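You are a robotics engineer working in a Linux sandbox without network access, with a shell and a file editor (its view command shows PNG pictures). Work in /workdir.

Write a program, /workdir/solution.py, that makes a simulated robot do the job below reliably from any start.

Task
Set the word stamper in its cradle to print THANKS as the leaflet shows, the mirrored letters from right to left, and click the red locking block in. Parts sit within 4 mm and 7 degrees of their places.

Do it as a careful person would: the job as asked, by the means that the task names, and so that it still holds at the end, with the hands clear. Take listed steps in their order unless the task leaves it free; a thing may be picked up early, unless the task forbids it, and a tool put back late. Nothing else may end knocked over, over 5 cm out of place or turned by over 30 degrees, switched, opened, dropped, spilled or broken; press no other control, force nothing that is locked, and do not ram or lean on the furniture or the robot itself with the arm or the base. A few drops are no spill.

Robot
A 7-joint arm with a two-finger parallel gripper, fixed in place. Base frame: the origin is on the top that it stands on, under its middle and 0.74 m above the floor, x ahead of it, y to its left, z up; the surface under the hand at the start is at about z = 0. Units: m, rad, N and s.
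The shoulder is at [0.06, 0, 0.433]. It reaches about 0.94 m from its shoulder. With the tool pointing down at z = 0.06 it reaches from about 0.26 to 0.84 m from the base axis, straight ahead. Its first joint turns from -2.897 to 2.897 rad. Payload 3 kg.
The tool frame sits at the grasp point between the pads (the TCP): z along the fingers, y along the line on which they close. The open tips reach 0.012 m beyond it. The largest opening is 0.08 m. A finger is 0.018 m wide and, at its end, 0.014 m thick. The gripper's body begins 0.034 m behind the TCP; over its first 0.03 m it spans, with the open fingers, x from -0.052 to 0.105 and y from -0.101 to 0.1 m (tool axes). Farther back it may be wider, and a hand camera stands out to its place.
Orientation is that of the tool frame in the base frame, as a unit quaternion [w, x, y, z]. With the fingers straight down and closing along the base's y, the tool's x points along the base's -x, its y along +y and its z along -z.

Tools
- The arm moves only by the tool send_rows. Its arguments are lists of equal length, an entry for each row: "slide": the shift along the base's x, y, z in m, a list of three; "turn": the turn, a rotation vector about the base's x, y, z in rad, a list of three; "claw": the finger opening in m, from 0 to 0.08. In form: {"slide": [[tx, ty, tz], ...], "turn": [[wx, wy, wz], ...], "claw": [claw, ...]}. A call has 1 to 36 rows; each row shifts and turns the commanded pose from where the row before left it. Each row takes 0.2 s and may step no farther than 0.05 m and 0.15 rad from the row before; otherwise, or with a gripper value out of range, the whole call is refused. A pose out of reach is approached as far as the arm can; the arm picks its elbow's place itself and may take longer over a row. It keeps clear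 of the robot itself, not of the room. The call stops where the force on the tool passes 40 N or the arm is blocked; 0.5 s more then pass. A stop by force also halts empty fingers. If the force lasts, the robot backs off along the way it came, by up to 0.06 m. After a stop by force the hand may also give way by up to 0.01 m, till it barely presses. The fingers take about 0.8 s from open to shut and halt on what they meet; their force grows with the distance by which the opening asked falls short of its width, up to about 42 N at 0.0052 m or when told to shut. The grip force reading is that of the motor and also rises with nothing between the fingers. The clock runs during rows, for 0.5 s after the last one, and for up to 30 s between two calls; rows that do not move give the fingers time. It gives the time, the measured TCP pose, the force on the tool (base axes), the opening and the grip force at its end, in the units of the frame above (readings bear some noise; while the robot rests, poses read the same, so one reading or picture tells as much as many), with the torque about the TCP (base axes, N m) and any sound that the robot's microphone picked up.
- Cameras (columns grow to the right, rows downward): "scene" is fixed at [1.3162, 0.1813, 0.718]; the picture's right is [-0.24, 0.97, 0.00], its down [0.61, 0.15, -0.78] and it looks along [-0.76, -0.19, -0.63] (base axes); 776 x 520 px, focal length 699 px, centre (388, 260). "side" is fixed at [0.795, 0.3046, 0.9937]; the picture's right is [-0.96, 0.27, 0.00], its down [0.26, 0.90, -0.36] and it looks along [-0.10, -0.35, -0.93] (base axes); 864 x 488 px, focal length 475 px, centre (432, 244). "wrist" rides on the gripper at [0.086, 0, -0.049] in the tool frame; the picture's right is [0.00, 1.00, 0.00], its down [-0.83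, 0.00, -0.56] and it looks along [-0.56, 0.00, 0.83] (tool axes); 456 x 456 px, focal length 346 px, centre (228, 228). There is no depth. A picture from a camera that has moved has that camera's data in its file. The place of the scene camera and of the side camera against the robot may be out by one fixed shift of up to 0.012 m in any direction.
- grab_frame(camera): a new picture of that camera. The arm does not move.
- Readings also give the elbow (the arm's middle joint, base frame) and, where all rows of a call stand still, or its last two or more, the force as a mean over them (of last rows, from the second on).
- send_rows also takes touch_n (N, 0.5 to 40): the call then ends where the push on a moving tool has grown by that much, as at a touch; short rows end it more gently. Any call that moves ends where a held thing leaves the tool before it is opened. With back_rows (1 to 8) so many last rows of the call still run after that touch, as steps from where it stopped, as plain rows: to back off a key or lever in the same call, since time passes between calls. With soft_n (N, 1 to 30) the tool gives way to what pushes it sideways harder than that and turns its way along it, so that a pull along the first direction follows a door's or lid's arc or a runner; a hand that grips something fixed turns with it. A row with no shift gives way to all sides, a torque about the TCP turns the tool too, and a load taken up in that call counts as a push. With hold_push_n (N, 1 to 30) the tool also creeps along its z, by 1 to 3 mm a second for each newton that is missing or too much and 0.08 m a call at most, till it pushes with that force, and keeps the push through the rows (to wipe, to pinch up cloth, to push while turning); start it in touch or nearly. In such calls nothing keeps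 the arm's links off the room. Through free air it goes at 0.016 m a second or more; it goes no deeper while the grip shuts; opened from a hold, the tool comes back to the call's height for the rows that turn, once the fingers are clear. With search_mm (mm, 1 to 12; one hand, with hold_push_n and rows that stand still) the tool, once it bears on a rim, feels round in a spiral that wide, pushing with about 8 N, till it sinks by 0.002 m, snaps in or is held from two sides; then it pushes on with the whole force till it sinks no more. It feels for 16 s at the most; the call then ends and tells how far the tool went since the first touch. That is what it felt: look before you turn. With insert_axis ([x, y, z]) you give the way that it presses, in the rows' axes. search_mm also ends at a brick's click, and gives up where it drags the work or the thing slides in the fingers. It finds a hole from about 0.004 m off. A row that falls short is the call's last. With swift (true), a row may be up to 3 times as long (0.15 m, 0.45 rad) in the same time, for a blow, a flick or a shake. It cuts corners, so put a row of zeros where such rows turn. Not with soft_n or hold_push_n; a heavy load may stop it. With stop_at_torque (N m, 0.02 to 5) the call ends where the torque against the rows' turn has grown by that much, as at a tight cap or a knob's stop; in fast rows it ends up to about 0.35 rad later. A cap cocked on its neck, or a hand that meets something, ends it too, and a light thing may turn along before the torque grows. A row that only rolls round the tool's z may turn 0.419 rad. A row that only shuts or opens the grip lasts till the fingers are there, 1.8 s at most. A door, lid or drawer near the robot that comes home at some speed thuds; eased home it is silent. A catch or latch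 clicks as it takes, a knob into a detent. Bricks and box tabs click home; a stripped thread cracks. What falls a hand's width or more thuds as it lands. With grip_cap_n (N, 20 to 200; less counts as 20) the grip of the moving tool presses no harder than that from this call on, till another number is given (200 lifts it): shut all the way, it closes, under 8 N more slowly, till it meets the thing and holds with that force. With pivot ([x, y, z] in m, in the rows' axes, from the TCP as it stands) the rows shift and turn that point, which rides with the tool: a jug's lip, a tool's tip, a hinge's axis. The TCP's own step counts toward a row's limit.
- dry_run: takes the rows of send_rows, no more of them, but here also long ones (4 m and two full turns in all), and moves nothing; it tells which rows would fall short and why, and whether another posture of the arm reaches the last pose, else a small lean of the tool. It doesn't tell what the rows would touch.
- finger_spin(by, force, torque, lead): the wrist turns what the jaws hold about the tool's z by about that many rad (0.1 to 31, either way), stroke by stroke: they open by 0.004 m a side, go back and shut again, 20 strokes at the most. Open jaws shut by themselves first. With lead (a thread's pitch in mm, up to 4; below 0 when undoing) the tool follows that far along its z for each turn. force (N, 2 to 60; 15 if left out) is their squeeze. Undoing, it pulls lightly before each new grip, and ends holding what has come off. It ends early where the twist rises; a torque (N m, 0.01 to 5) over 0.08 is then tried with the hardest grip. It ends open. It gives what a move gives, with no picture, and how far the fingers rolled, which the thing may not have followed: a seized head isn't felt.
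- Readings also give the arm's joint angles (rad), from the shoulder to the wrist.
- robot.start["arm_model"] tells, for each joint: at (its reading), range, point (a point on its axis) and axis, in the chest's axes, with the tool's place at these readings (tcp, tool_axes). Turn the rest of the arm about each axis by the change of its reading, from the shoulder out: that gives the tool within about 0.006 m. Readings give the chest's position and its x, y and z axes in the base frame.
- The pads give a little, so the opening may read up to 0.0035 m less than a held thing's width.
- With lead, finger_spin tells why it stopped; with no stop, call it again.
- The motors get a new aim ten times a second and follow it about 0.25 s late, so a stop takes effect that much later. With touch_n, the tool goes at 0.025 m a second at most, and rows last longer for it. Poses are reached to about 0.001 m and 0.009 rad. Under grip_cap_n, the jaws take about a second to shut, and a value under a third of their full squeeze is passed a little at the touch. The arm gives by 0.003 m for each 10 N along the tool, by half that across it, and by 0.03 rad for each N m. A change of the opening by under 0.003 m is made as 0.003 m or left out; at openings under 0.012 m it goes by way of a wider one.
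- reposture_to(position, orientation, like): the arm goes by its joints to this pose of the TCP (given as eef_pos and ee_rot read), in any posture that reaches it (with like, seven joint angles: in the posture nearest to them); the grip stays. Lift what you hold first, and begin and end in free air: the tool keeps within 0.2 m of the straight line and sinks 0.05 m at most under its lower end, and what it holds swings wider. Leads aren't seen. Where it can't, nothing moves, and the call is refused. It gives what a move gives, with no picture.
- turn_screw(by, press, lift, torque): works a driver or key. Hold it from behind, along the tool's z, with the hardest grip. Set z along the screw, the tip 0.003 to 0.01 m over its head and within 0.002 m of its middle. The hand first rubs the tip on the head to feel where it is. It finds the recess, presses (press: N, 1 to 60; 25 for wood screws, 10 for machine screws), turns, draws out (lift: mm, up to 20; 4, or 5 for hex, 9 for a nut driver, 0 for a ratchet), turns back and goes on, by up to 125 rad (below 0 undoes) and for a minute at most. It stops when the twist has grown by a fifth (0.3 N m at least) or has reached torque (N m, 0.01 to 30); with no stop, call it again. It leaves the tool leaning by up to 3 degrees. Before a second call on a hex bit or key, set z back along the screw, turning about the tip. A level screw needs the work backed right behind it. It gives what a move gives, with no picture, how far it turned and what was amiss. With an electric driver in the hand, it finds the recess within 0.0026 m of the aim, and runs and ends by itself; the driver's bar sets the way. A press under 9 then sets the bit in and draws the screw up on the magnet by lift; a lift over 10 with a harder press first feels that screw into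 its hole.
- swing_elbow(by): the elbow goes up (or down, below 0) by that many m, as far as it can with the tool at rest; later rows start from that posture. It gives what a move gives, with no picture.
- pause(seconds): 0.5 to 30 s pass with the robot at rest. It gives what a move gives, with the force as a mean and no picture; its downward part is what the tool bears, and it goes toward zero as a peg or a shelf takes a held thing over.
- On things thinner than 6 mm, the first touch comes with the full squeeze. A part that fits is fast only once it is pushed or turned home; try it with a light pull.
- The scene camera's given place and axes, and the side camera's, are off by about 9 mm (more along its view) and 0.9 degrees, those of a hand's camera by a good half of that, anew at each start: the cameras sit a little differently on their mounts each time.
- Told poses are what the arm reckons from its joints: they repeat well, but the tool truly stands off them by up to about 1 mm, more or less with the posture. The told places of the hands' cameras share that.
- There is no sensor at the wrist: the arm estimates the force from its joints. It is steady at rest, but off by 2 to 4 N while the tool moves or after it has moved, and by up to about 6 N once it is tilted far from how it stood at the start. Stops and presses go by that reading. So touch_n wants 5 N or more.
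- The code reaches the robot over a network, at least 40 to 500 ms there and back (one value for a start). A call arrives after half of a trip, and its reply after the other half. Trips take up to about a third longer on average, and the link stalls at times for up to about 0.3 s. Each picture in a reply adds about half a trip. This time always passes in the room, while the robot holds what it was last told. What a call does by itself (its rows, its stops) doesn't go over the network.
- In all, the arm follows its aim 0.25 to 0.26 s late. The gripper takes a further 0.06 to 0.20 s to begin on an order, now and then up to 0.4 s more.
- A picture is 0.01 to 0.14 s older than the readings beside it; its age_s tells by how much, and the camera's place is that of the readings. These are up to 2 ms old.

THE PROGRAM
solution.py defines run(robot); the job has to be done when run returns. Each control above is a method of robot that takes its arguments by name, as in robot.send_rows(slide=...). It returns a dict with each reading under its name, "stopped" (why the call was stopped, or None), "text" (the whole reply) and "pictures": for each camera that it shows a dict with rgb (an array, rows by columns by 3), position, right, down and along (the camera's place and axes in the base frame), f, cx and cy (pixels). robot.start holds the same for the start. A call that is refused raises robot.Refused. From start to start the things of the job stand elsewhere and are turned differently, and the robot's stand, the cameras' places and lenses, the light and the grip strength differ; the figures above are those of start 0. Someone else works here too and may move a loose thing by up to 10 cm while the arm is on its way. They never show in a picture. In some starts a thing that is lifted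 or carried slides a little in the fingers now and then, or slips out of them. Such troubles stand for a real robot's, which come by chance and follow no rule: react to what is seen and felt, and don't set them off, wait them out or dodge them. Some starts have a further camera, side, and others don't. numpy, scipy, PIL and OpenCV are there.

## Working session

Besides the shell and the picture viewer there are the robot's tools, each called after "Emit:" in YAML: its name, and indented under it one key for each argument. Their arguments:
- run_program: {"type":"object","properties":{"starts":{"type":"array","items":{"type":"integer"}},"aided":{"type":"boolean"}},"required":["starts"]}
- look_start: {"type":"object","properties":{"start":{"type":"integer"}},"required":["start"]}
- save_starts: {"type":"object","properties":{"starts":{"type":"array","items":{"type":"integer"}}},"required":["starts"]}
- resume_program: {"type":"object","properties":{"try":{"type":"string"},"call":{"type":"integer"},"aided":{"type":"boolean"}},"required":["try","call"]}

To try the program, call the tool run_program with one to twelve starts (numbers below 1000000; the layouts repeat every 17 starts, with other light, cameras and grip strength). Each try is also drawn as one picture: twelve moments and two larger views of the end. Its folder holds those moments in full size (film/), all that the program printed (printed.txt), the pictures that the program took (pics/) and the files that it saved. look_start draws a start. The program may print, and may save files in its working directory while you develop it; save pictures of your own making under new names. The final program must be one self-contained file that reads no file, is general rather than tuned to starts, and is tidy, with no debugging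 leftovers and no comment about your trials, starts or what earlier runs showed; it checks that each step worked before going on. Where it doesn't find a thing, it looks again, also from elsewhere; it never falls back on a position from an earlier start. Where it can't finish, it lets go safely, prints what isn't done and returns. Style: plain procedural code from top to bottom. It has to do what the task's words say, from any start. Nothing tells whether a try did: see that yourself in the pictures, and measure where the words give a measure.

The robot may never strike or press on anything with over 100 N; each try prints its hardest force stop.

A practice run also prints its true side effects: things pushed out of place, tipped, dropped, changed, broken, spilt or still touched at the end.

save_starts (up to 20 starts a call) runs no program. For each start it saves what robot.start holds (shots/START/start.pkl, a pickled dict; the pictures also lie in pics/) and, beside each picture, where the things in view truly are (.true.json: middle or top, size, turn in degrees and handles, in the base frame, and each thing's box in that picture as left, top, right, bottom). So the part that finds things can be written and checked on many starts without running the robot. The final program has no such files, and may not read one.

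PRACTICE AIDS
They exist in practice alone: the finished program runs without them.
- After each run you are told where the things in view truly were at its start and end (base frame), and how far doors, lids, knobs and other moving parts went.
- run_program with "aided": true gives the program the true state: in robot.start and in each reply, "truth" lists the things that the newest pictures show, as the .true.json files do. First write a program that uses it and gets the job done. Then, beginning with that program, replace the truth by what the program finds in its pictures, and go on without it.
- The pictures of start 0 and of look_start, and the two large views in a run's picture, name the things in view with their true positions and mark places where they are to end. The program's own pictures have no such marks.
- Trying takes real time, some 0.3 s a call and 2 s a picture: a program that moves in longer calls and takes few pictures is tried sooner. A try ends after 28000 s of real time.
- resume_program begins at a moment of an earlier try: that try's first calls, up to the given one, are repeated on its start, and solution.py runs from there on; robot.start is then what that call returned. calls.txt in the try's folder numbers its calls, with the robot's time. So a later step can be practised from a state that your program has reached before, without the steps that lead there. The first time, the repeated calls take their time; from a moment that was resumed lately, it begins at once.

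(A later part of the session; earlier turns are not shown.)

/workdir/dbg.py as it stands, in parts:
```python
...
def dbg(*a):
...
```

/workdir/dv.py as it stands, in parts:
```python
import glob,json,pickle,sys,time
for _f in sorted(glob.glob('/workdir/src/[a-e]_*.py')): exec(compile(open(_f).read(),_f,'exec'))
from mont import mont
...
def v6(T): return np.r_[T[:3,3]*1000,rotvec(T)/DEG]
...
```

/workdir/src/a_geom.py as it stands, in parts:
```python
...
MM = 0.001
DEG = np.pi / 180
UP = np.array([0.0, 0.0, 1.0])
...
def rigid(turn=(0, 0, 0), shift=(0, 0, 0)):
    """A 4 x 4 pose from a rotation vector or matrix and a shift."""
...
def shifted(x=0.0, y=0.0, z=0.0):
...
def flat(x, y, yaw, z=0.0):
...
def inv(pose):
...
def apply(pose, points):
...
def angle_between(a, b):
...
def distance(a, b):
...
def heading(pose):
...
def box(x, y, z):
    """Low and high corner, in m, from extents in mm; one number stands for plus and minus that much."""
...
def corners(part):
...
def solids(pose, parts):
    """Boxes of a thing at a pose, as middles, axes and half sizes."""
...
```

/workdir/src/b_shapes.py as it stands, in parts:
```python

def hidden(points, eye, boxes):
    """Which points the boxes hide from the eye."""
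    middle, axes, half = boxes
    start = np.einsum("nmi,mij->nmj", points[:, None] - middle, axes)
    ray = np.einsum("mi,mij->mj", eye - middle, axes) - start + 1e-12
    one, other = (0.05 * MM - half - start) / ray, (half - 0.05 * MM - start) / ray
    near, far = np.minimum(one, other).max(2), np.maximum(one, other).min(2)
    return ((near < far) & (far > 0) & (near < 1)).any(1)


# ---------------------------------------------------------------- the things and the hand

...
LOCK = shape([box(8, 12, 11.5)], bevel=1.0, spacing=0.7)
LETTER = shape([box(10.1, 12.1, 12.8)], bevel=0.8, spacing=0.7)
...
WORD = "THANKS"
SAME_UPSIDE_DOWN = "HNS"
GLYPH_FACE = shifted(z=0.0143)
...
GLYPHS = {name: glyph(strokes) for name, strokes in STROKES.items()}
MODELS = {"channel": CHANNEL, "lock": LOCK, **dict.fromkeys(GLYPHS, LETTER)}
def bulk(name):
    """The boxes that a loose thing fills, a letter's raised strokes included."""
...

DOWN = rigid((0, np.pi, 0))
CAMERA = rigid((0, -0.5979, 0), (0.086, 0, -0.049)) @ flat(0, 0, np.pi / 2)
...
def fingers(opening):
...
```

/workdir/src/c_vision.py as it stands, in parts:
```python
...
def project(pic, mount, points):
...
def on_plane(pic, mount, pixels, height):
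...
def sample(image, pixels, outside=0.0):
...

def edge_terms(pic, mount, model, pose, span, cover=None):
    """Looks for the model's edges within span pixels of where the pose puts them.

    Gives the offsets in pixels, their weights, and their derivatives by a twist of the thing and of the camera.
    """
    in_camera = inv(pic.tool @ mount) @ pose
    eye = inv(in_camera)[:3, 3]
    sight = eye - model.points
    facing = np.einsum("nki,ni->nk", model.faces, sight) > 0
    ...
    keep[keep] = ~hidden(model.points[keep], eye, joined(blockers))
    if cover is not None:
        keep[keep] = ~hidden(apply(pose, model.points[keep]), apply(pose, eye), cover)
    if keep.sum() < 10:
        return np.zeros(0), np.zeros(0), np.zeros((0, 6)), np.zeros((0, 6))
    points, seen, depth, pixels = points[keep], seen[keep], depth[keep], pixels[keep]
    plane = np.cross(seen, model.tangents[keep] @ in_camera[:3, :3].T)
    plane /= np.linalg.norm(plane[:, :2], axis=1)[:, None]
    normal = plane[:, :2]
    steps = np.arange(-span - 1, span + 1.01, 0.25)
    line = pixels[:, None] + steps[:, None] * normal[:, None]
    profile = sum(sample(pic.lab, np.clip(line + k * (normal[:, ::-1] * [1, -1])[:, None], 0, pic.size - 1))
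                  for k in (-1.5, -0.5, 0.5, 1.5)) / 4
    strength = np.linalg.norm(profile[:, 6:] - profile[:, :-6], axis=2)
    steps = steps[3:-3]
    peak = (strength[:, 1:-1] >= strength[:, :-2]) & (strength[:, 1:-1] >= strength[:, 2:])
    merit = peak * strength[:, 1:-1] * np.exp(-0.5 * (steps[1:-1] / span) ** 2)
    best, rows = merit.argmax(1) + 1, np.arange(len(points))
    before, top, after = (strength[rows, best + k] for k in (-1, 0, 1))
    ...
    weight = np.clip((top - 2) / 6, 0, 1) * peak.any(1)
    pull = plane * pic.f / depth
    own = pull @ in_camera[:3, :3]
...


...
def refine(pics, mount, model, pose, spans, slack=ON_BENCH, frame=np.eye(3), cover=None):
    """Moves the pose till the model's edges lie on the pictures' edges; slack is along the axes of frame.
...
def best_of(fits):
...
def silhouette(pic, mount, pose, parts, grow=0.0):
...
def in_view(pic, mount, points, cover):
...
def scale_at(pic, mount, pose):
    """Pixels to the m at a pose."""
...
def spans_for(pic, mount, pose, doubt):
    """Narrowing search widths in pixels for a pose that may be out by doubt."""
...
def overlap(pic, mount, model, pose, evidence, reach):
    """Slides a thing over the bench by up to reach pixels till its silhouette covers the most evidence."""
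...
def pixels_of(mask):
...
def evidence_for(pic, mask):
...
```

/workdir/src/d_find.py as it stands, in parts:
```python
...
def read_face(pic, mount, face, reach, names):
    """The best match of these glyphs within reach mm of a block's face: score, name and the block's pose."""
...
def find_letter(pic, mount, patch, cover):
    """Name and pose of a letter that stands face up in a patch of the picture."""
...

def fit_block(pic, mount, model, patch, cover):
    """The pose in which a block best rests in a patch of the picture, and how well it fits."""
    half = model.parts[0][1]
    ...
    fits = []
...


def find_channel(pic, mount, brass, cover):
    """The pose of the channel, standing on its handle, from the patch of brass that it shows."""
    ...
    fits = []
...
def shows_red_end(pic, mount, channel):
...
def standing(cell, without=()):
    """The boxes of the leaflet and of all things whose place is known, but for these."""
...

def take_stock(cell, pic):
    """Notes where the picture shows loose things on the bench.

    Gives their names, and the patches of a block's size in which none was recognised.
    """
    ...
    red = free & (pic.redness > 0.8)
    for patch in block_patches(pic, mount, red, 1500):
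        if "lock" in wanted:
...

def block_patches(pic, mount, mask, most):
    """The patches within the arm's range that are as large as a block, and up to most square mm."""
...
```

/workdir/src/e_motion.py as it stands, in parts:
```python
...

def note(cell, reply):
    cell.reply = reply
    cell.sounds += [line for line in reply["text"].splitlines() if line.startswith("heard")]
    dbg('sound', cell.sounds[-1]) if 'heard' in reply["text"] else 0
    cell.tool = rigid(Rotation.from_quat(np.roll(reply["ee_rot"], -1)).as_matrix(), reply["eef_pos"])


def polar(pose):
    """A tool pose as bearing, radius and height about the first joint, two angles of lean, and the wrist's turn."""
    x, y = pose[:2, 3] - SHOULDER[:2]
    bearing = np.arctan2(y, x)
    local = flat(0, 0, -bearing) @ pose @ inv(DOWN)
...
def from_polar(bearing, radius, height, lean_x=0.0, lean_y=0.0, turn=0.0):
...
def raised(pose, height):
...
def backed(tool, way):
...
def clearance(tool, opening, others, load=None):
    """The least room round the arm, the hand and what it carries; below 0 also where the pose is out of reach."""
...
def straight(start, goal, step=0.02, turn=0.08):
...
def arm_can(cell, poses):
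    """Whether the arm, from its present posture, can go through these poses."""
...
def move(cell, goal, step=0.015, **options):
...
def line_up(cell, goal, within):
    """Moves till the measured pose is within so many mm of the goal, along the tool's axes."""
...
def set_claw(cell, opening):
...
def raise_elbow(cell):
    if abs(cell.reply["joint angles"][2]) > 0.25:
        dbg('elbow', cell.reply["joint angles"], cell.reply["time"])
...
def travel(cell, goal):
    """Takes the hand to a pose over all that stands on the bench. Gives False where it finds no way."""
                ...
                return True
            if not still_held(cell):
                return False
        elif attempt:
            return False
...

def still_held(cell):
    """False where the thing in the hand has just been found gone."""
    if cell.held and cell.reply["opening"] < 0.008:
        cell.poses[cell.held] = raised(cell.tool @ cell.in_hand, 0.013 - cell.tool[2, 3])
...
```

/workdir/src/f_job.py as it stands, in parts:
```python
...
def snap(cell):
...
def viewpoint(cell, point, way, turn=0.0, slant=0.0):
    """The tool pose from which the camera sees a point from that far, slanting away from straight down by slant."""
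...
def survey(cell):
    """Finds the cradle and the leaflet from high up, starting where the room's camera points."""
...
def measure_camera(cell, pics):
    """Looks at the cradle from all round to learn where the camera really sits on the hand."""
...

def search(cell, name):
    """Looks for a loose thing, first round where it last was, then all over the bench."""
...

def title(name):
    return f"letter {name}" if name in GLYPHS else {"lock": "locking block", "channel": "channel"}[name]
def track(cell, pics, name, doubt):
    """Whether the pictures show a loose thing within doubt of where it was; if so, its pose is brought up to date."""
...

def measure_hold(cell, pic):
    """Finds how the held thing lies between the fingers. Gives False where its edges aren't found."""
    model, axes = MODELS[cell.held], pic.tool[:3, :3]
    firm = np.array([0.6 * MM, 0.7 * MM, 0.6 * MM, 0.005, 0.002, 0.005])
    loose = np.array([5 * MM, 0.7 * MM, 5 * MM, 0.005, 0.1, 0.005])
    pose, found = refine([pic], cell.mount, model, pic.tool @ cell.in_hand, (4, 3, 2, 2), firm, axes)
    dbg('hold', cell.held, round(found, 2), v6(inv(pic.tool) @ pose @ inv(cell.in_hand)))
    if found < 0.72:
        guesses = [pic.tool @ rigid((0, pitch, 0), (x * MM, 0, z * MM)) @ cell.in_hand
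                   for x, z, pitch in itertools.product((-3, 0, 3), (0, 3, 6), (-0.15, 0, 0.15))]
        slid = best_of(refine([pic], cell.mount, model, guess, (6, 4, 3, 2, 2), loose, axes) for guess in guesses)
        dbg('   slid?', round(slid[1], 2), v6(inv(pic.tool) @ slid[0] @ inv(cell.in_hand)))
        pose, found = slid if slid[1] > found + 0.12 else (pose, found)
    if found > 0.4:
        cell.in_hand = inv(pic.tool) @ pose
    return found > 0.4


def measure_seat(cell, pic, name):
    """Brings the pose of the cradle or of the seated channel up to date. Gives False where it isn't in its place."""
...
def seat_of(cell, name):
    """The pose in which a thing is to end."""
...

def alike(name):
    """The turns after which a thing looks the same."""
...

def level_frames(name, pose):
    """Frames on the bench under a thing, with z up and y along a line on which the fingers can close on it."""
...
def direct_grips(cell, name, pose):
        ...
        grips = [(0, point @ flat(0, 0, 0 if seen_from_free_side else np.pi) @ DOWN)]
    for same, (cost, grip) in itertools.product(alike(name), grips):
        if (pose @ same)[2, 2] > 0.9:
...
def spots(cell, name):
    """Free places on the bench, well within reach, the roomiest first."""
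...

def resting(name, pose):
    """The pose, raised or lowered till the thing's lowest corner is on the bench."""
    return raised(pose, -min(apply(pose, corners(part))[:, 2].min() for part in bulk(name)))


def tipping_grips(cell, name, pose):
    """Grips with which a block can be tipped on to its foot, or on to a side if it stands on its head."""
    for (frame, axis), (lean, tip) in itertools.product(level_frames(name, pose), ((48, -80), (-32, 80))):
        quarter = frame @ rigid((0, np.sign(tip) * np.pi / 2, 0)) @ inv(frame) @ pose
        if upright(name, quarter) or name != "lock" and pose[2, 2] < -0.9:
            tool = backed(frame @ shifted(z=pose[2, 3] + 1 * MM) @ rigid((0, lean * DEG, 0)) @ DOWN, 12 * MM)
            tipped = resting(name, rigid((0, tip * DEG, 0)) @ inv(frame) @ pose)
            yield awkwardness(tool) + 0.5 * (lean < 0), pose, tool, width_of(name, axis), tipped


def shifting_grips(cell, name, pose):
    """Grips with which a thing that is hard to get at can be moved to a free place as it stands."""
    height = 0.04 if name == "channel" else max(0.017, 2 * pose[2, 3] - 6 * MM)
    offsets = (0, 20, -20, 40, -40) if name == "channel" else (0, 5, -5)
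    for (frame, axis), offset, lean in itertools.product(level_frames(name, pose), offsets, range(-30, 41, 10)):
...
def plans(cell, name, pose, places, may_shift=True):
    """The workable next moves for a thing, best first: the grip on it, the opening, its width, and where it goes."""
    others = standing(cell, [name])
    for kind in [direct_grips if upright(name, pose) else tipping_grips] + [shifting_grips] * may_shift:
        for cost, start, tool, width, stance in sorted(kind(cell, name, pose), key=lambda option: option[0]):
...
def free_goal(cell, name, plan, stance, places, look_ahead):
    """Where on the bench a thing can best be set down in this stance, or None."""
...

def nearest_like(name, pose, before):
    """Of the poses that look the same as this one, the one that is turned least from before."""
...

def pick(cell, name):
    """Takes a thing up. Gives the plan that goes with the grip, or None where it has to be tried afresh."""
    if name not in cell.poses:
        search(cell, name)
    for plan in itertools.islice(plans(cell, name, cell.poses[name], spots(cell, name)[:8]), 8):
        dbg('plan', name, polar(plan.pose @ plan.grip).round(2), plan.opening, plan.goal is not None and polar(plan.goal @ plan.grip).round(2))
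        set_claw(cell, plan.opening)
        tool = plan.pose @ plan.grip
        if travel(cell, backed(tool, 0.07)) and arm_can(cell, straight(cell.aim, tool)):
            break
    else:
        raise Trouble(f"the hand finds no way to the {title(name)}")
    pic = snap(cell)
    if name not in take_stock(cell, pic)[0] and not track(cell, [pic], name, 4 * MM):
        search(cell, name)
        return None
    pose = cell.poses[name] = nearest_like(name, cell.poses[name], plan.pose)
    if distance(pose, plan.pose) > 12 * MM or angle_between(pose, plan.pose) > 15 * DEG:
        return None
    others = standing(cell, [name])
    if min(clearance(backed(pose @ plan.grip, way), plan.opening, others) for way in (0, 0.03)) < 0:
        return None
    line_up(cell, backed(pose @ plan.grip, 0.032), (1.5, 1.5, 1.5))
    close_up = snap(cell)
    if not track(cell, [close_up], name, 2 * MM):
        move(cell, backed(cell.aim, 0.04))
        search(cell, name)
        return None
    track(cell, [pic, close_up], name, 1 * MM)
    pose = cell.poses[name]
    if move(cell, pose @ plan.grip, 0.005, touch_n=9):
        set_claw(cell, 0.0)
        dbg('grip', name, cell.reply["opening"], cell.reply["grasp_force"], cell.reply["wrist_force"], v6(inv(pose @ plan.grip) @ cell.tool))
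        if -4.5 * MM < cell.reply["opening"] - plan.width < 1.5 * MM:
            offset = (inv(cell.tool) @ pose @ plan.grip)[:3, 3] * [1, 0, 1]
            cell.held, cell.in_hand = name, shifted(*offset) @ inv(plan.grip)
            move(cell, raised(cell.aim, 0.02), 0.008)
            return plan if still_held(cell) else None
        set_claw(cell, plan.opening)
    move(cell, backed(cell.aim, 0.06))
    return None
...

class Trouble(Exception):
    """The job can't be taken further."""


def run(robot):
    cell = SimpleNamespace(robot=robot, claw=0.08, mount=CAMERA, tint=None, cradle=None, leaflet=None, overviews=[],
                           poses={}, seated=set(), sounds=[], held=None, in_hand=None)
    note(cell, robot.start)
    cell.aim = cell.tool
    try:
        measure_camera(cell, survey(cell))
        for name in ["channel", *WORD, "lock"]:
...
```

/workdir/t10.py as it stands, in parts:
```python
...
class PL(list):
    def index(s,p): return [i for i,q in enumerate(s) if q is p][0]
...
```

View /workdir/v/hold.png

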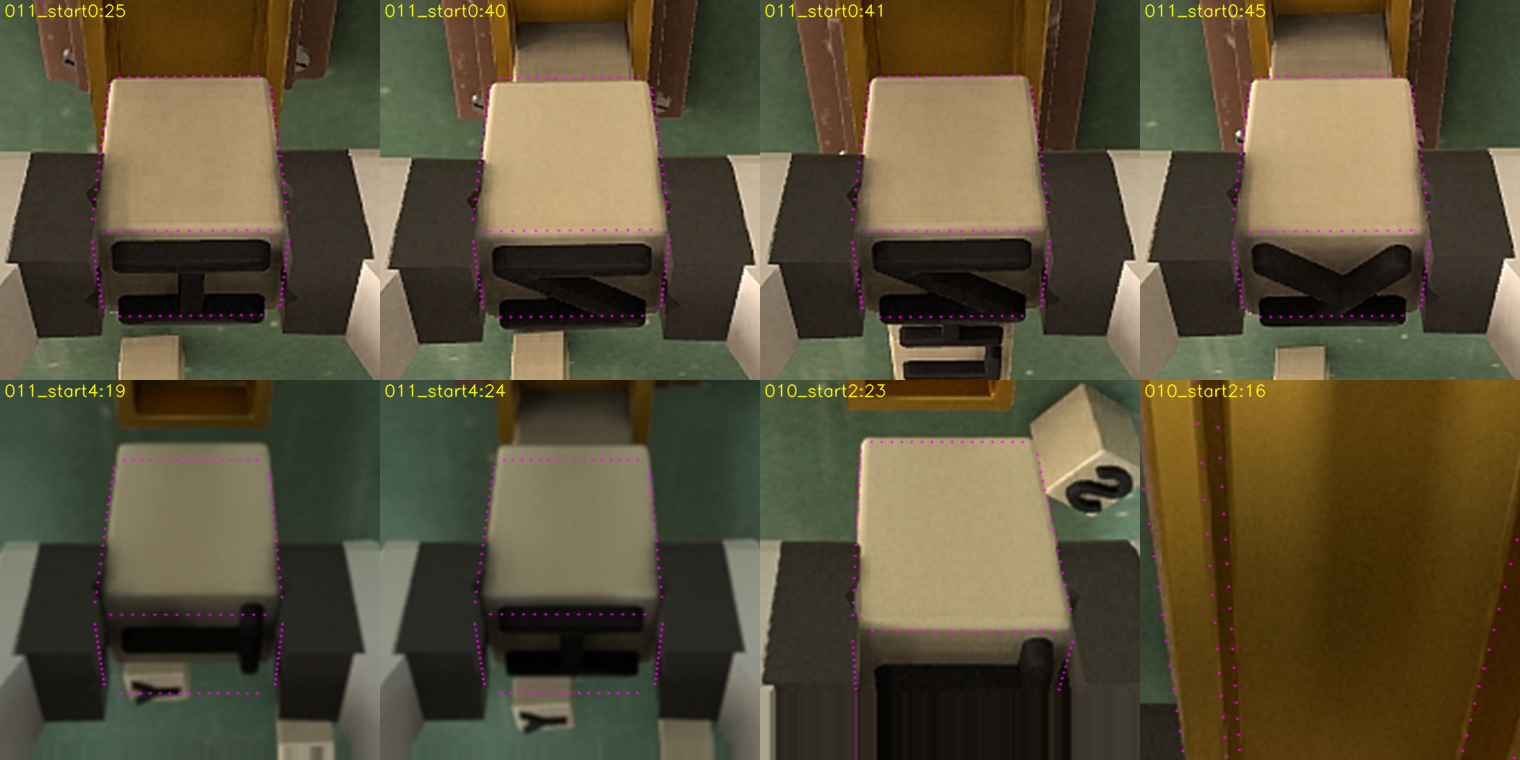

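```bash
cd /workdir; cp -r src src_v1; python - <<'E'
import re
def sub(f,a,b,n=1):
    s=open(f).read(); assert s.count(a)>=1,(f,a); assert n==0 or s.count(a)==n,(f,a,s.count(a)); open(f,'w').write(s.replace(a,b))
def cut(f,a,b,new):
    s=open(f).read(); i=s.index(a); j=s.index(b,i) if b else len(s); open(f,'w').write(s[:i]+new+s[j:])

# ---- shapes
f='src/b_shapes.py'
cut(f,'def hidden(','# ---------------------------------------------------------------- the things','''def crossings(points, eye, boxes):
    """Where the line from each point (0) to the eye (1) enters and leaves each box."""
    middle, axes, half = boxes
    start = np.einsum("nmi,mij->nmj", points[:, None] - middle, axes)
    ray = np.einsum("mi,mij->mj", eye - middle, axes) - start + 1e-12
    one, other = (0.05 * MM - half - start) / ray, (half - 0.05 * MM - start) / ray
    return np.minimum(one, other).max(2), np.maximum(one, other).min(2)


def hidden(points, eye, boxes):
    """Which points the boxes hide from the eye."""
    enter, leave = crossings(points, eye, boxes)
    return ((enter < leave) & (leave > 0) & (enter < 1)).any(1)


''')
sub(f,'''DOWN = rigid(''','''def resting(name, pose):
    """The pose, raised or lowered till the thing's lowest corner is on the bench."""
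    return shifted(z=-min(apply(pose, corners(part))[:, 2].min() for part in bulk(name))) @ pose


HALF_TURNS = [np.eye(4)] + [rigid(np.pi * axis) for axis in np.eye(3)[::-1]]


def alike(name):
    """The turns after which a thing looks the same."""
    return HALF_TURNS[:4 if name == "lock" else 2 if name in SAME_UPSIDE_DOWN else 1]


def nearest_like(name, pose, before):
    """Of the poses that look the same as this one, the one that is turned least from before."""
    return min((pose @ same for same in alike(name)), key=lambda option: angle_between(option, before))


DOWN = rigid(''')

# ---- vision
f='src/c_vision.py'
sub(f,'''def edge_terms(''','''def nearest_edges(pic, pixels, normal, span):
    """How far along the normal from each pixel the nearest strong edge lies, and how clear it is, from 0 to 1."""
    steps = np.arange(-span - 1, span + 1.01, 0.25)
    line = pixels[:, None] + steps[:, None] * normal[:, None]
    profile = sum(sample(pic.lab, np.clip(line + k * (normal[:, ::-1] * [1, -1])[:, None], 0, pic.size - 1))
                  for k in (-1.5, -0.5, 0.5, 1.5)) / 4
    strength = np.linalg.norm(profile[:, 6:] - profile[:, :-6], axis=2)
    steps = steps[3:-3]
    peak = (strength[:, 1:-1] >= strength[:, :-2]) & (strength[:, 1:-1] >= strength[:, 2:])
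    merit = peak * strength[:, 1:-1] * np.exp(-0.5 * (steps[1:-1] / span) ** 2)
    best, rows = merit.argmax(1) + 1, np.arange(len(pixels))
    before, top, after = (strength[rows, best + k] for k in (-1, 0, 1))
    offset = steps[best] + 0.25 * np.clip(0.5 * (before - after) / np.minimum(before - 2 * top + after, -1e-6), -1, 1)
    return offset, np.clip((top - 2) / 6, 0, 1) * peak.any(1)


def edge_terms(''')
cut(f,'''    normal = plane[:, :2]
    steps''','    pull = plane','''    offset, weight = nearest_edges(pic, pixels, plane[:, :2], span)
''')
s=open(f).read()
s+='''

def likeness(pic, mount, name, pose):
    """The edges that a picture shows on a held thing, laid on its body, as a model to follow it by."""
    body = [box(10.1, 12.1, (-12.8, 14.3))] if name in GLYPHS else MODELS[name].walls
    mask = silhouette(pic, mount, pose, body, 1 * MM) & ~silhouette(pic, mount, pic.tool, fingers(pic.opening), 0.7 * MM)
    slopes = np.stack([cv2.Sobel(cv2.GaussianBlur(pic.lab, (0, 0), 1), -1, *order) for order in ((1, 0), (0, 1))], 3)
    steepest = np.linalg.norm(slopes, axis=3).argmax(2)
    slope = np.take_along_axis(slopes, steepest[..., None, None], 2)[:, :, 0]
    mask &= cv2.Canny(*cv2.split(np.int16(slope * 10)), 70, 110, L2gradient=True) > 0
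    pixels, normal = pixels_of(mask), slope[mask] / np.linalg.norm(slope[mask], axis=1)[:, None]
    if len(pixels) < 50:
        return MODELS[name]
    offset, weight = nearest_edges(pic, pixels, normal, 2)
    eye = inv(pose) @ pic.tool @ mount
    ends = apply(eye, np.insert((pixels + offset[:, None] * normal - pic.centre) / pic.f, 2, 1, axis=1))
    enter, leave = crossings(ends, eye[:3, 3], solids(np.eye(4), body))
    depth = np.where(leave - enter > -2.5 * MM, 1 - leave, np.inf).min(1)
    keep = (weight > 0.4) & (np.abs(offset) < 1) & (depth < 1)
    sight = (ends - eye[:3, 3])[keep]
    return SimpleNamespace(points=eye[:3, 3] + sight * (depth[keep, None] - 0.1 * MM), faces=np.stack([-sight, sight], 1),
                           tangents=np.cross(np.insert(normal[keep], 2, 0, axis=1), UP) @ eye[:3, :3].T,
                           walls=MODELS[name].walls, bevel=0.0)
'''
open(f,'w').write(s)

# ---- finding
f='src/d_find.py'
cut(f,'def fit_block(','def find_channel(','''def block_fits(pic, mount, name, patch, cover):
    """The poses in which a block may rest in a patch of the picture, each with how well its edges fit."""
    model, evidence, fits = MODELS[name], evidence_for(pic, patch), []
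    for turn in ((0, np.pi / 2, 0), (np.pi / 2, 0, 0), (np.pi, 0, 0)):
        rest = resting(name, rigid(turn))
        x, y, height = on_plane(pic, mount, pixels_of(patch).mean(0), rest[2, 3])
        reach = int(0.008 * scale_at(pic, mount, shifted(x, y, height))) + 1
        _, pose = max((overlap(pic, mount, model, flat(x, y, yaw * DEG) @ rest, evidence, reach)
                       for yaw in range(0, 180, 10)), key=lambda fit: fit[0])
        for guess in (pose, pose @ rigid(rest[2, :3] * np.pi / 2)):
            fits.append(refine([pic], mount, model, guess, spans_for(pic, mount, guess, 2 * MM), cover=cover))
    return fits


def ink_match(pic, mount, name, pose, ink):
    """How well the black strokes of a letter at this pose agree with the ink pixels, from 0 to 1."""
    rows, columns = np.nonzero(GLYPHS[name] < 110)
    points = apply(pose, [np.c_[columns - 9, rows - 11, 0 * rows + z] * MM for z in (13.3, 14.3, 15.3)]).reshape(-1, 3)
    points = points[~hidden(points, (pic.tool @ mount)[:3, 3], solids(pose, LETTER.parts))]
    size, strokes = scale_at(pic, mount, pose) * MM, np.zeros(ink.shape, np.uint8)
    for pixel in project(pic, mount, points):
        cv2.circle(strokes, np.int32(pixel * 16), int(0.6 * size * 16), 1, -1, shift=4)
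    return (np.sum(ink & (strokes > 0)) + 15 * size ** 2) / (np.sum(ink | (strokes > 0)) + 15 * size ** 2)


def find_fallen(pic, mount, name, patch, cover):
    """The pose of a letter that lies on a side or on its head in a patch of the picture, or None."""
    ink = patch & (pic.grey < 0.3 * np.percentile(pic.grey[patch], 80))
    fits = [(pose @ turn, found) for pose, found in block_fits(pic, mount, name, patch & ~ink, cover)
            for turn in HALF_TURNS if found > 0.5 and (pose @ turn)[2, 2] < 0.5]
    pose, score = best_of((pose, found + ink_match(pic, mount, name, pose, ink)) for pose, found in fits)
    dbg('fallen', name, round(score, 2), pose is not None and (v6(pose), pose[:3, 2]))
    return pose if score > 1.05 else None


''')
sub(f,'''    Gives their names, and the patches of a block's size in which none was recognised.''','''    Gives their names, and the places of patches of a block's size in which none was recognised.''')
cut(f,'    for patch in block_patches(pic, mount, red, 1500):','def block_patches(','''    for patch in block_patches(pic, mount, red, 1500) if "lock" in wanted else ():
        pose, found = best_of(block_fits(pic, mount, "lock", patch, cover))
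        if found > 0.6 and in_view(pic, mount, apply(pose, corners(box(10, 14, 14))).clip(min=(-2, -2, 0)), cover):
            seen["lock"] = nearest_like("lock", pose, cell.poses.get("lock", pose))
        else:
            strays.append(patch)
    queue = block_patches(pic, mount, free & (cv2.dilate(np.uint8(red), np.ones((7, 7), np.uint8)) == 0), 6000)
    unread = []
    while queue:
        patch = queue.pop()
        name, pose = find_letter(pic, mount, patch, cover)
        if name in wanted and name not in seen:
            seen[name] = pose
            queue += block_patches(pic, mount, patch & ~silhouette(pic, mount, pose, bulk(name), 2 * MM), 6000)
        else:
            unread.append(patch)
    cell.poses.update(seen)
    others = [pose[:3, 3] for name, pose in cell.poses.items() if name != sought]
    places = []
    for patch in strays + unread:
        place = on_plane(pic, mount, pixels_of(patch).mean(0), 0.013)
        if all(np.linalg.norm(place - other) > 0.018 for other in others):
            places.append(place)
            if sought in GLYPHS and sought not in seen and scale_at(pic, mount, shifted(*place)) * MM > 1.5:
                pose = find_fallen(pic, mount, sought, patch, cover)
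                if pose is not None:
                    seen[sought] = cell.poses[sought] = pose
    return set(seen), places


''')
sub(f,'def take_stock(cell, pic):\n    """Notes where the picture shows loose things on the bench.','def take_stock(cell, pic, sought=None):\n    """Notes where the picture shows loose things on the bench; the letter that is sought may also have fallen over.')

# ---- motion
f='src/e_motion.py'
sub(f,'''def note(cell, reply):
    cell.reply = reply
''','''class Trouble(Exception):
    """The job can't be taken further."""


class Lost(Exception):
    """The thing in work has left the hand, or isn't where it was."""


def note(cell, reply):
    cell.reply = reply
''')
sub(f,'''reply["eef_pos"])
''','''reply["eef_pos"])
    if cell.held and (reply["opening"] < 8 * MM or "left the tool" in (reply["stopped"] or "")):
        dbg('DROP', cell.held, v6(cell.tool), reply["time"], reply["opening"], (reply["stopped"] or "")[:60])
        cell.poses[cell.held] = resting(cell.held, cell.tool @ cell.in_hand)
        cell.held, cell.aim = None, cell.tool
        raise Lost
''')
sub(f,'''            if not still_held(cell):
                return False
''','')
cut(f,'\n\ndef still_held(',None,'')
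sub(f,'''abs(cell.reply["joint angles"][2]) > 0.25''','''abs(cell.reply["joint angles"][2]) > 0.35''')

# ---- job
f='src/f_job.py'
cut(f,'def search(','def title(','''def look_at(cell, point, way, turns=(0, 180, 90, -90)):
    """A picture of a point from that far, as nearly from above as the hand gets there; None where it doesn't."""
    for slant, turn in itertools.product((0.15, 0.35, 0.6, -0.1), turns):
        if travel(cell, viewpoint(cell, point, way, turn * DEG, slant)):
            return snap(cell)
    return None


def search(cell, name):
    """Looks for a loose thing, first round where it last was, then all over the bench, and closely at what may be it."""
    move(cell, raised(cell.aim, max(0.0, 0.16 - cell.aim[2, 3])), 0.02)
    set_claw(cell, 0.08)
    views = []
    if name in cell.poses:
        last = cell.poses[name][:3, 3]
        views += [(last, 0.3, (0, 180)), (last, 0.3, (90, 180)), (last, 0.42, (0,))]
    views += [(from_polar(polar(cell.cradle)[0] + side, radius, 0)[:3, 3], 0.42, (0,)) for side, radius in (
        (0, 0.3), (-0.35, 0.5), (-0.25, 0.75), (0, 0.75), (0.25, 0.75), (0.35, 0.5), (0, 0.55), (0.7, 0.35), (-0.7, 0.35))]
    examined = []
    for view in views:
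        pic = look_at(cell, *view)
        seen, places = take_stock(cell, pic, name) if pic else ((), [])
        dbg('search', name, view[0], seen, places)
        for place in sorted(places, key=lambda place: np.linalg.norm(place - view[0]))[:3]:
            if name not in seen and sum(np.linalg.norm(place - other) < 0.02 for other in examined) < 2:
                examined.append(place)
                for turns in ((0, 90, -90), (180, 90, -90), (90, -90)):
                    pic = None if name in seen else look_at(cell, place, 0.18, turns)
                    seen = take_stock(cell, pic, name)[0] if pic else seen
        if name in seen:
            return
    raise Trouble(f"the {title(name)} was not found")


''')
cut(f,'def measure_hold(','def measure_seat(','''def measure_hold(cell, pic):
    """Finds whether the held thing has slid between the fingers. Gives False where its edges aren't found."""
    axes, before = pic.tool[:3, :3], pic.tool @ cell.in_hand
    firm = np.array([0.3 * MM, 0.3 * MM, 0.3 * MM, 0.002, 0.002, 0.002])
    loose = np.array([2 * MM, 0.3 * MM, 4 * MM, 0.002, 0.08, 0.002])
    pose, found = refine([pic], cell.mount, cell.looks, before, (2, 2), firm, axes)
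    dbg('hold', cell.held, round(found, 2), v6(inv(pic.tool) @ pose @ inv(cell.in_hand)))
    if found < 0.8:
        guesses = [pic.tool @ rigid((0, pitch, 0), (0, 0, z * MM)) @ cell.in_hand
                   for z, pitch in itertools.product((-4, -2, 0, 2, 4, 6, 8), (-0.12, 0, 0.12))]
        pose, better = best_of(refine([pic], cell.mount, cell.looks, guess, (4, 3, 2, 2), loose, axes) for guess in guesses)
        dbg('   slid?', round(better, 2), v6(inv(pic.tool) @ pose @ inv(cell.in_hand)))
        if better > max(found + 0.12, 0.45):
            cell.in_hand, found = inv(pic.tool) @ pose, better
    return found > 0.4


''')
cut(f,'def alike(','def level_frames(','''def fitting_turns(cell, name):
    """The turns after which a thing fits as well. The lock's top and foot look alike till it has been tried."""
    return HALF_TURNS[:2] if name == "lock" and cell.lock_tried else alike(name)


def upright(cell, name, pose):
    return any((pose @ turn)[2, 2] > 0.9 for turn in fitting_turns(cell, name))


''')
sub(f,'itertools.product(alike(name), grips)','itertools.product(fitting_turns(cell, name), grips)')
cut(f,'def resting(','def tipping_grips(','')
sub(f,'if upright(name, quarter) or name != "lock" and pose[2, 2] < -0.9:','if upright(cell, name, quarter) or pose[2, 2] < -0.9:')
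sub(f,'direct_grips if upright(name, pose)','direct_grips if upright(cell, name, pose)')
cut(f,'def nearest_like(','def pick(','')
cut(f,'def pick(',None,'''def pick(cell, name):
    """Takes a thing up. Gives the plan that goes with the grip, or None where it has to be tried afresh."""
    for plan in itertools.islice(plans(cell, name, cell.poses[name], spots(cell, name)[:8]), 8):
        dbg('plan', name, polar(plan.pose @ plan.grip).round(2), plan.opening, plan.goal is not None and polar(plan.goal @ plan.grip).round(2))
        set_claw(cell, plan.opening)
        tool = plan.pose @ plan.grip
        if travel(cell, backed(tool, 0.07)) and arm_can(cell, straight(cell.aim, tool)):
            break
    else:
        raise Trouble(f"the hand finds no way to the {title(name)}")
    pic = snap(cell)
    if name not in take_stock(cell, pic)[0] and not track(cell, [pic], name, 4 * MM):
        raise Lost
    pose = cell.poses[name] = nearest_like(name, cell.poses[name], plan.pose)
    if distance(pose, plan.pose) > 12 * MM or angle_between(pose, plan.pose) > 15 * DEG:
        return None
    others = standing(cell, [name])
    if min(clearance(backed(pose @ plan.grip, way), plan.opening, others) for way in (0, 0.03)) < 0:
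        return None
    line_up(cell, backed(pose @ plan.grip, 0.032), (1.5, 1.5, 1.5))
    close_up = snap(cell)
    if not track(cell, [close_up], name, 2 * MM):
        move(cell, backed(cell.aim, 0.04))
        raise Lost
    track(cell, [pic, close_up], name, 1 * MM)
    pose = cell.poses[name]
    if move(cell, pose @ plan.grip, 0.005, touch_n=9):
        set_claw(cell, 0.0)
        dbg('grip', name, cell.reply["opening"], cell.reply["grasp_force"], cell.reply["wrist_force"], v6(inv(pose @ plan.grip) @ cell.tool))
        if -4.5 * MM < cell.reply["opening"] - plan.width < 1.5 * MM:
            offset = (inv(cell.tool) @ pose @ plan.grip)[:3, 3] * [1, 0, 1]
            cell.held, cell.in_hand = name, shifted(*offset) @ inv(plan.grip)
            pic = snap(cell)
            cell.looks = likeness(pic, cell.mount, name, pic.tool @ cell.in_hand)
            move(cell, raised(cell.aim, 0.02), 0.008)
            dbg_drop(cell)
            return plan
        set_claw(cell, plan.opening)
    move(cell, backed(cell.aim, 0.06))
    raise Lost


def let_go(cell):
    """Opens the hand a little and draws it back along the fingers."""
    cell.poses[cell.held] = cell.tool @ cell.in_hand
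    cell.held = None
    set_claw(cell, cell.reply["opening"] + 12 * MM)
    move(cell, backed(cell.aim, 0.02), 0.008)
    move(cell, backed(cell.aim, 0.05))


def settled(name, pose):
    """The pose into which a thing sinks from this one when it is let go on the bench."""
    axis = np.argmax(np.abs(pose[2, :3]))
    turn = Rotation.align_vectors([UP], [pose[:3, axis] * np.sign(pose[2, axis])])[0].as_matrix()
    return resting(name, rigid(turn @ pose[:3, :3], pose[:3, 3]))


def put_down(cell, goal):
    """Sets the held thing down on the bench in this pose. Gives False where the hand doesn't get there."""
    name = cell.held
    if not travel(cell, raised(goal @ inv(cell.in_hand), 0.03)):
        return False
    measure_hold(cell, snap(cell))
    tool = resting(name, goal) @ inv(cell.in_hand)
    if clearance(tool, cell.reply["opening"], standing(cell, [name])) < 0:
        tool = resting(name, cell.aim @ cell.in_hand) @ inv(cell.in_hand)
    move(cell, raised(tool, 7 * MM), 0.008)
    move(cell, raised(tool, -1 * MM), 0.0015, touch_n=6)
    let_go(cell)
    cell.poses[name] = settled(name, cell.poses[name])
    return True


def put_aside(cell):
    """Sets the held thing down as it stands, on the best free place; failing that, on what is under it."""
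    name = cell.held
    pose = cell.tool @ cell.in_hand
    plan = SimpleNamespace(grip=inv(cell.in_hand), width=cell.reply["opening"])
    stance = settled(name, inv(flat(*pose[:2, 3], heading(cell.tool))) @ pose)
    places = spots(cell, name)
    for look_ahead in (True, False):
        goal = free_goal(cell, name, plan, stance, places[:8] if look_ahead else places, look_ahead)
        if goal is not None and put_down(cell, goal):
            return
    move(cell, resting(name, cell.aim @ cell.in_hand) @ inv(cell.in_hand), 0.005, touch_n=6)
    let_go(cell)


def insert(cell):
    """Lines the held thing up over its seat by sight and lowers it in. Gives True where it went down."""
    name = cell.held
    host, depth = ("cradle", 18 * MM) if name == "channel" else ("channel", 10 * MM)
    apart = -2.2 * MM * (name in WORD)

    def tool_for(height, along):
        return seat_of(cell, name) @ shifted(along, 0, height) @ inv(cell.in_hand)

    if not travel(cell, tool_for(depth + 0.03, apart)):
        return False
    for along in apart + np.array([0, 0, -1.8, 1.8]) * MM:
        for height in (depth + 7 * MM, depth + 2.5 * MM):
            pic = snap(cell)
            if not (measure_hold(cell, pic) and measure_seat(cell, pic, host)):
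                return False
            line_up(cell, tool_for(height, along), (0.7, 0.45, 1.0))
        move(cell, tool_for(2.5 * MM, along), 0.002, touch_n=7)
        dbg('down', cell.reply["stopped"] is None, v6(inv(seat_of(cell, name)) @ cell.tool @ cell.in_hand), cell.reply["wrist_force"])
        if (inv(seat_of(cell, name)) @ cell.tool @ cell.in_hand)[2, 3] < depth - 4 * MM:
            move(cell, tool_for(-0.3 * MM, 0 if name in WORD else along), 0.001, touch_n=7)
            dbg('home', cell.reply["stopped"] is None, v6(inv(seat_of(cell, name)) @ cell.tool @ cell.in_hand), cell.reply["wrist_force"])
            return True
        move(cell, tool_for(depth + 0.012, along), 0.005)
    return False


def press_home(cell):
    """Pushes straight down, a little harder each time, and eases off. Gives True where the lock was heard to take."""
    start = cell.tool
    for _ in range(14):
        if clicked(cell) or cell.reply["wrist_force"][2] > 31:
            break
        drift = (start - cell.tool)[:2, 3] * 0.7
        move(cell, shifted(*drift, -1.5 * MM) @ cell.aim, 0.001, touch_n=30)
        dbg('press', v6(inv(start) @ cell.tool), cell.reply["wrist_force"])
    move(cell, raised(start, cell.tool[2, 3] - start[2, 3]), 0.002, touch_n=30)
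    return clicked(cell)


def clicked(cell):
    return any("snap" in sound or "click" in sound for sound in cell.sounds)


def in_its_seat(cell, pic, name):
    """Whether the picture shows a thing in its place, the right way round."""
    seat = seat_of(cell, name)
    if name == "channel":
        pose, right = cell.poses[name], shows_red_end(pic, cell.mount, cell.poses[name])
    else:
        slack = np.array([3 * MM, 0.7 * MM, 2 * MM, 0.03, 0.05, 0.03])
        pose, found = refine([pic], cell.mount, MODELS[name], seat, (5, 4, 3, 2, 2), slack, seat[:3, :3],
                             standing(cell, [name]))
        score, read, _ = read_face(pic, cell.mount, pose @ GLYPH_FACE, 1, GLYPHS)
        right = found > 0.45 and (name == "lock" or read == name and score > 0.6)
        dbg('   check', name, round(found, 2), read, round(score, 2))
    dbg('   seated', name, right, v6(inv(seat) @ pose))
    cell.poses[name] = pose
    return right and distance(pose, seat) < 3.5 * MM and angle_between(pose, seat) < 6 * DEG


def set_in_place(cell, name):
    """One go at a thing: to its seat if it can go straight there, else to a place and stance from which it can."""
    plan = pick(cell, name)
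    if plan is None or plan.goal is not None and put_down(cell, plan.goal):
        return
    cell.sounds.clear()
    if plan.goal is not None or not insert(cell):
        put_aside(cell)
    elif name == "lock" and not press_home(cell):
        move(cell, raised(cell.aim, 0.016), 0.003, touch_n=15)
        move(cell, raised(cell.aim, 0.02))
        cell.lock_tried, cell.in_hand = True, cell.in_hand @ HALF_TURNS[3]
        cell.looks = LOCK
        put_aside(cell)
    else:
        let_go(cell)
        cell.seated.add(name)
        pic = snap(cell)
        if not (measure_seat(cell, pic, "channel") and in_its_seat(cell, pic, name)):
            dbg('NOT SEATED', name)


def run(robot):
    cell = SimpleNamespace(robot=robot, claw=0.08, mount=CAMERA, tint=None, cradle=None, leaflet=None, overviews=[],
                           poses={}, seated=set(), sounds=[], held=None, in_hand=None, looks=None, lock_tried=False)
    note(cell, robot.start)
    cell.aim = cell.tool
    try:
        measure_camera(cell, survey(cell))
        for name in ["channel", *WORD, "lock"]:
            lost = name not in cell.poses
            for _ in range(25):
                try:
                    if lost:
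                        search(cell, name)
                    set_in_place(cell, name)
                    lost = False
                except Lost:
                    dbg('LOST', name)
                    lost = True
                if name in cell.seated:
                    break
            else:
                raise Trouble(f"the {title(name)} is not in its place")
        pic = look_at(cell, apply(cell.cradle, (0, 0, 0.07)), 0.2)
        measure_seat(cell, pic, "channel")
        dbg('FINAL', [in_its_seat(cell, pic, name) for name in ["channel", *WORD, "lock"]], cell.reply["time"])
    except Trouble as why:
        print("Not done:", why)
''')
E
cat >> dbg.py <<'E'
def dbg_drop(cell):
    pass
E
sed -i 's/^for _f in sorted/def dbg(*a): print(*a)\nfor _f in sorted/' dv.py
cat > lg.sh <<'E'
#!/bin/bash
# brief log of a run: only what is out of the ordinary
grep -v "  line\|seat ch.* 0\.[6-9]\|seat cr.* 0\.[6-9]\|track .* 0\.[6-9]\|track .* 1\.0\|hold [A-Za-z]* 0\.[89]\|hold [A-Za-z]* 1\.0\|  ->\|elbow\|down True\|home True\|grip \|press\|changed by as\|check \|seated [A-Za-z]* True" $1/log.txt | cut -c1-${2:-150}
E
python build.py
```

```text
1385 lines
```

Emit:
run_program:
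  starts: [3,4]
  aided: true

```text
start 3: the program ran to its end; ended at 592 s after 403 calls; force stops 0; side effects: none; picture: runs/012_start3/film.png
truly, at the start (base frame, m): stamper channel middle [0.772, 0.176, 0.022], turned 178.0 degrees; letter t block middle [0.363, -0.032, 0.014], turned 15.0 degrees; letter h block middle [0.462, -0.012, 0.014], turned 44.0 degrees; letter a block middle [0.75, 0.029, 0.014], turned -73.0 degrees; letter n block middle [0.482, 0.098, 0.014], turned 180.0 degrees; letter k block middle [0.542, 0.122, 0.014], turned -170.0 degrees; letter s block middle [0.601, -0.03, 0.014], turned 85.0 degrees; locking block middle [0.576, -0.1, 0.008], turned 139.0 degrees; stamper leaflet middle [0.636, -0.284, 0.133], turned 170.0 degrees; letter r block middle [0.29, 0.005, 0.014], turned -175.0 degrees; letter y block middle [0.35, 0.07, 0.014], turned 5.0 degrees; stamper cradle middle [0.6, 0.055, 0.015], turned 180.0 degrees
truly, at the end (base frame, m): 
Not done: the locking block is not in its place

start 4: the program ran to its end; ended at 1098 s after 715 calls; force stops 0; side effects: none; picture: runs/012_start4/film.png
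truly, at the start (base frame, m): stamper channel middle [0.707, -0.194, 0.022], turned -169.0 degrees; letter t block middle [0.427, 0.023, 0.014], turned 3.0 degrees; letter h block middle [0.498, -0.122, 0.014], turned -71.0 degrees; letter a block middle [0.798, -0.1, 0.014], turned 160.0 degrees; letter n block middle [0.492, -0.21, 0.014], turned 36.0 degrees; letter k block middle [0.528, 0.089, 0.014], turned -114.0 degrees; letter s block middle [0.601, -0.161, 0.014], turned -1.0 degrees; locking block middle [0.772, -0.027, 0.008], turned -11.0 degrees; letter r block middle [0.34, -0.095, 0.014], turned -175.0 degrees; letter y block middle [0.4, -0.03, 0.014], turned 5.0 degrees; stamper leaflet middle [0.656, -0.37, 0.133], turned 178.0 degrees; stamper cradle middle [0.65, -0.045, 0.015], turned 180.0 degrees
truly, at the end (base frame, m): stamper channel middle [0.653, -0.046, 0.034], turned -180.0 degrees; letter t block middle [0.59, -0.046, 0.06], turned -180.0 degrees; letter h block middle [0.61, -0.046, 0.06], turned 0.0 degrees; letter a block middle [0.63, -0.045, 0.06], turned -180.0 degrees; letter n block middle [0.65, -0.046, 0.06], turned -180.0 degrees; letter k block middle [0.67, -0.046, 0.06], turned -180.0 degrees; letter s block middle [0.69, -0.045, 0.06], turned 0.0 degrees; locking block middle [0.641, 0.102, 0.012], turned 10.0 degrees; stamper cradle middle [0.65, -0.045, 0.015], turned -180.0 degrees; letter y block middle [0.4, -0.03, 0.014], turned 5.0 degrees; letter e block middle [0.89, -0.105, 0.014], turned 180.0 degrees; letter r block middle [0.34, -0.095, 0.014], turned -175.0 degrees
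Not done: the locking block is not in its place
```

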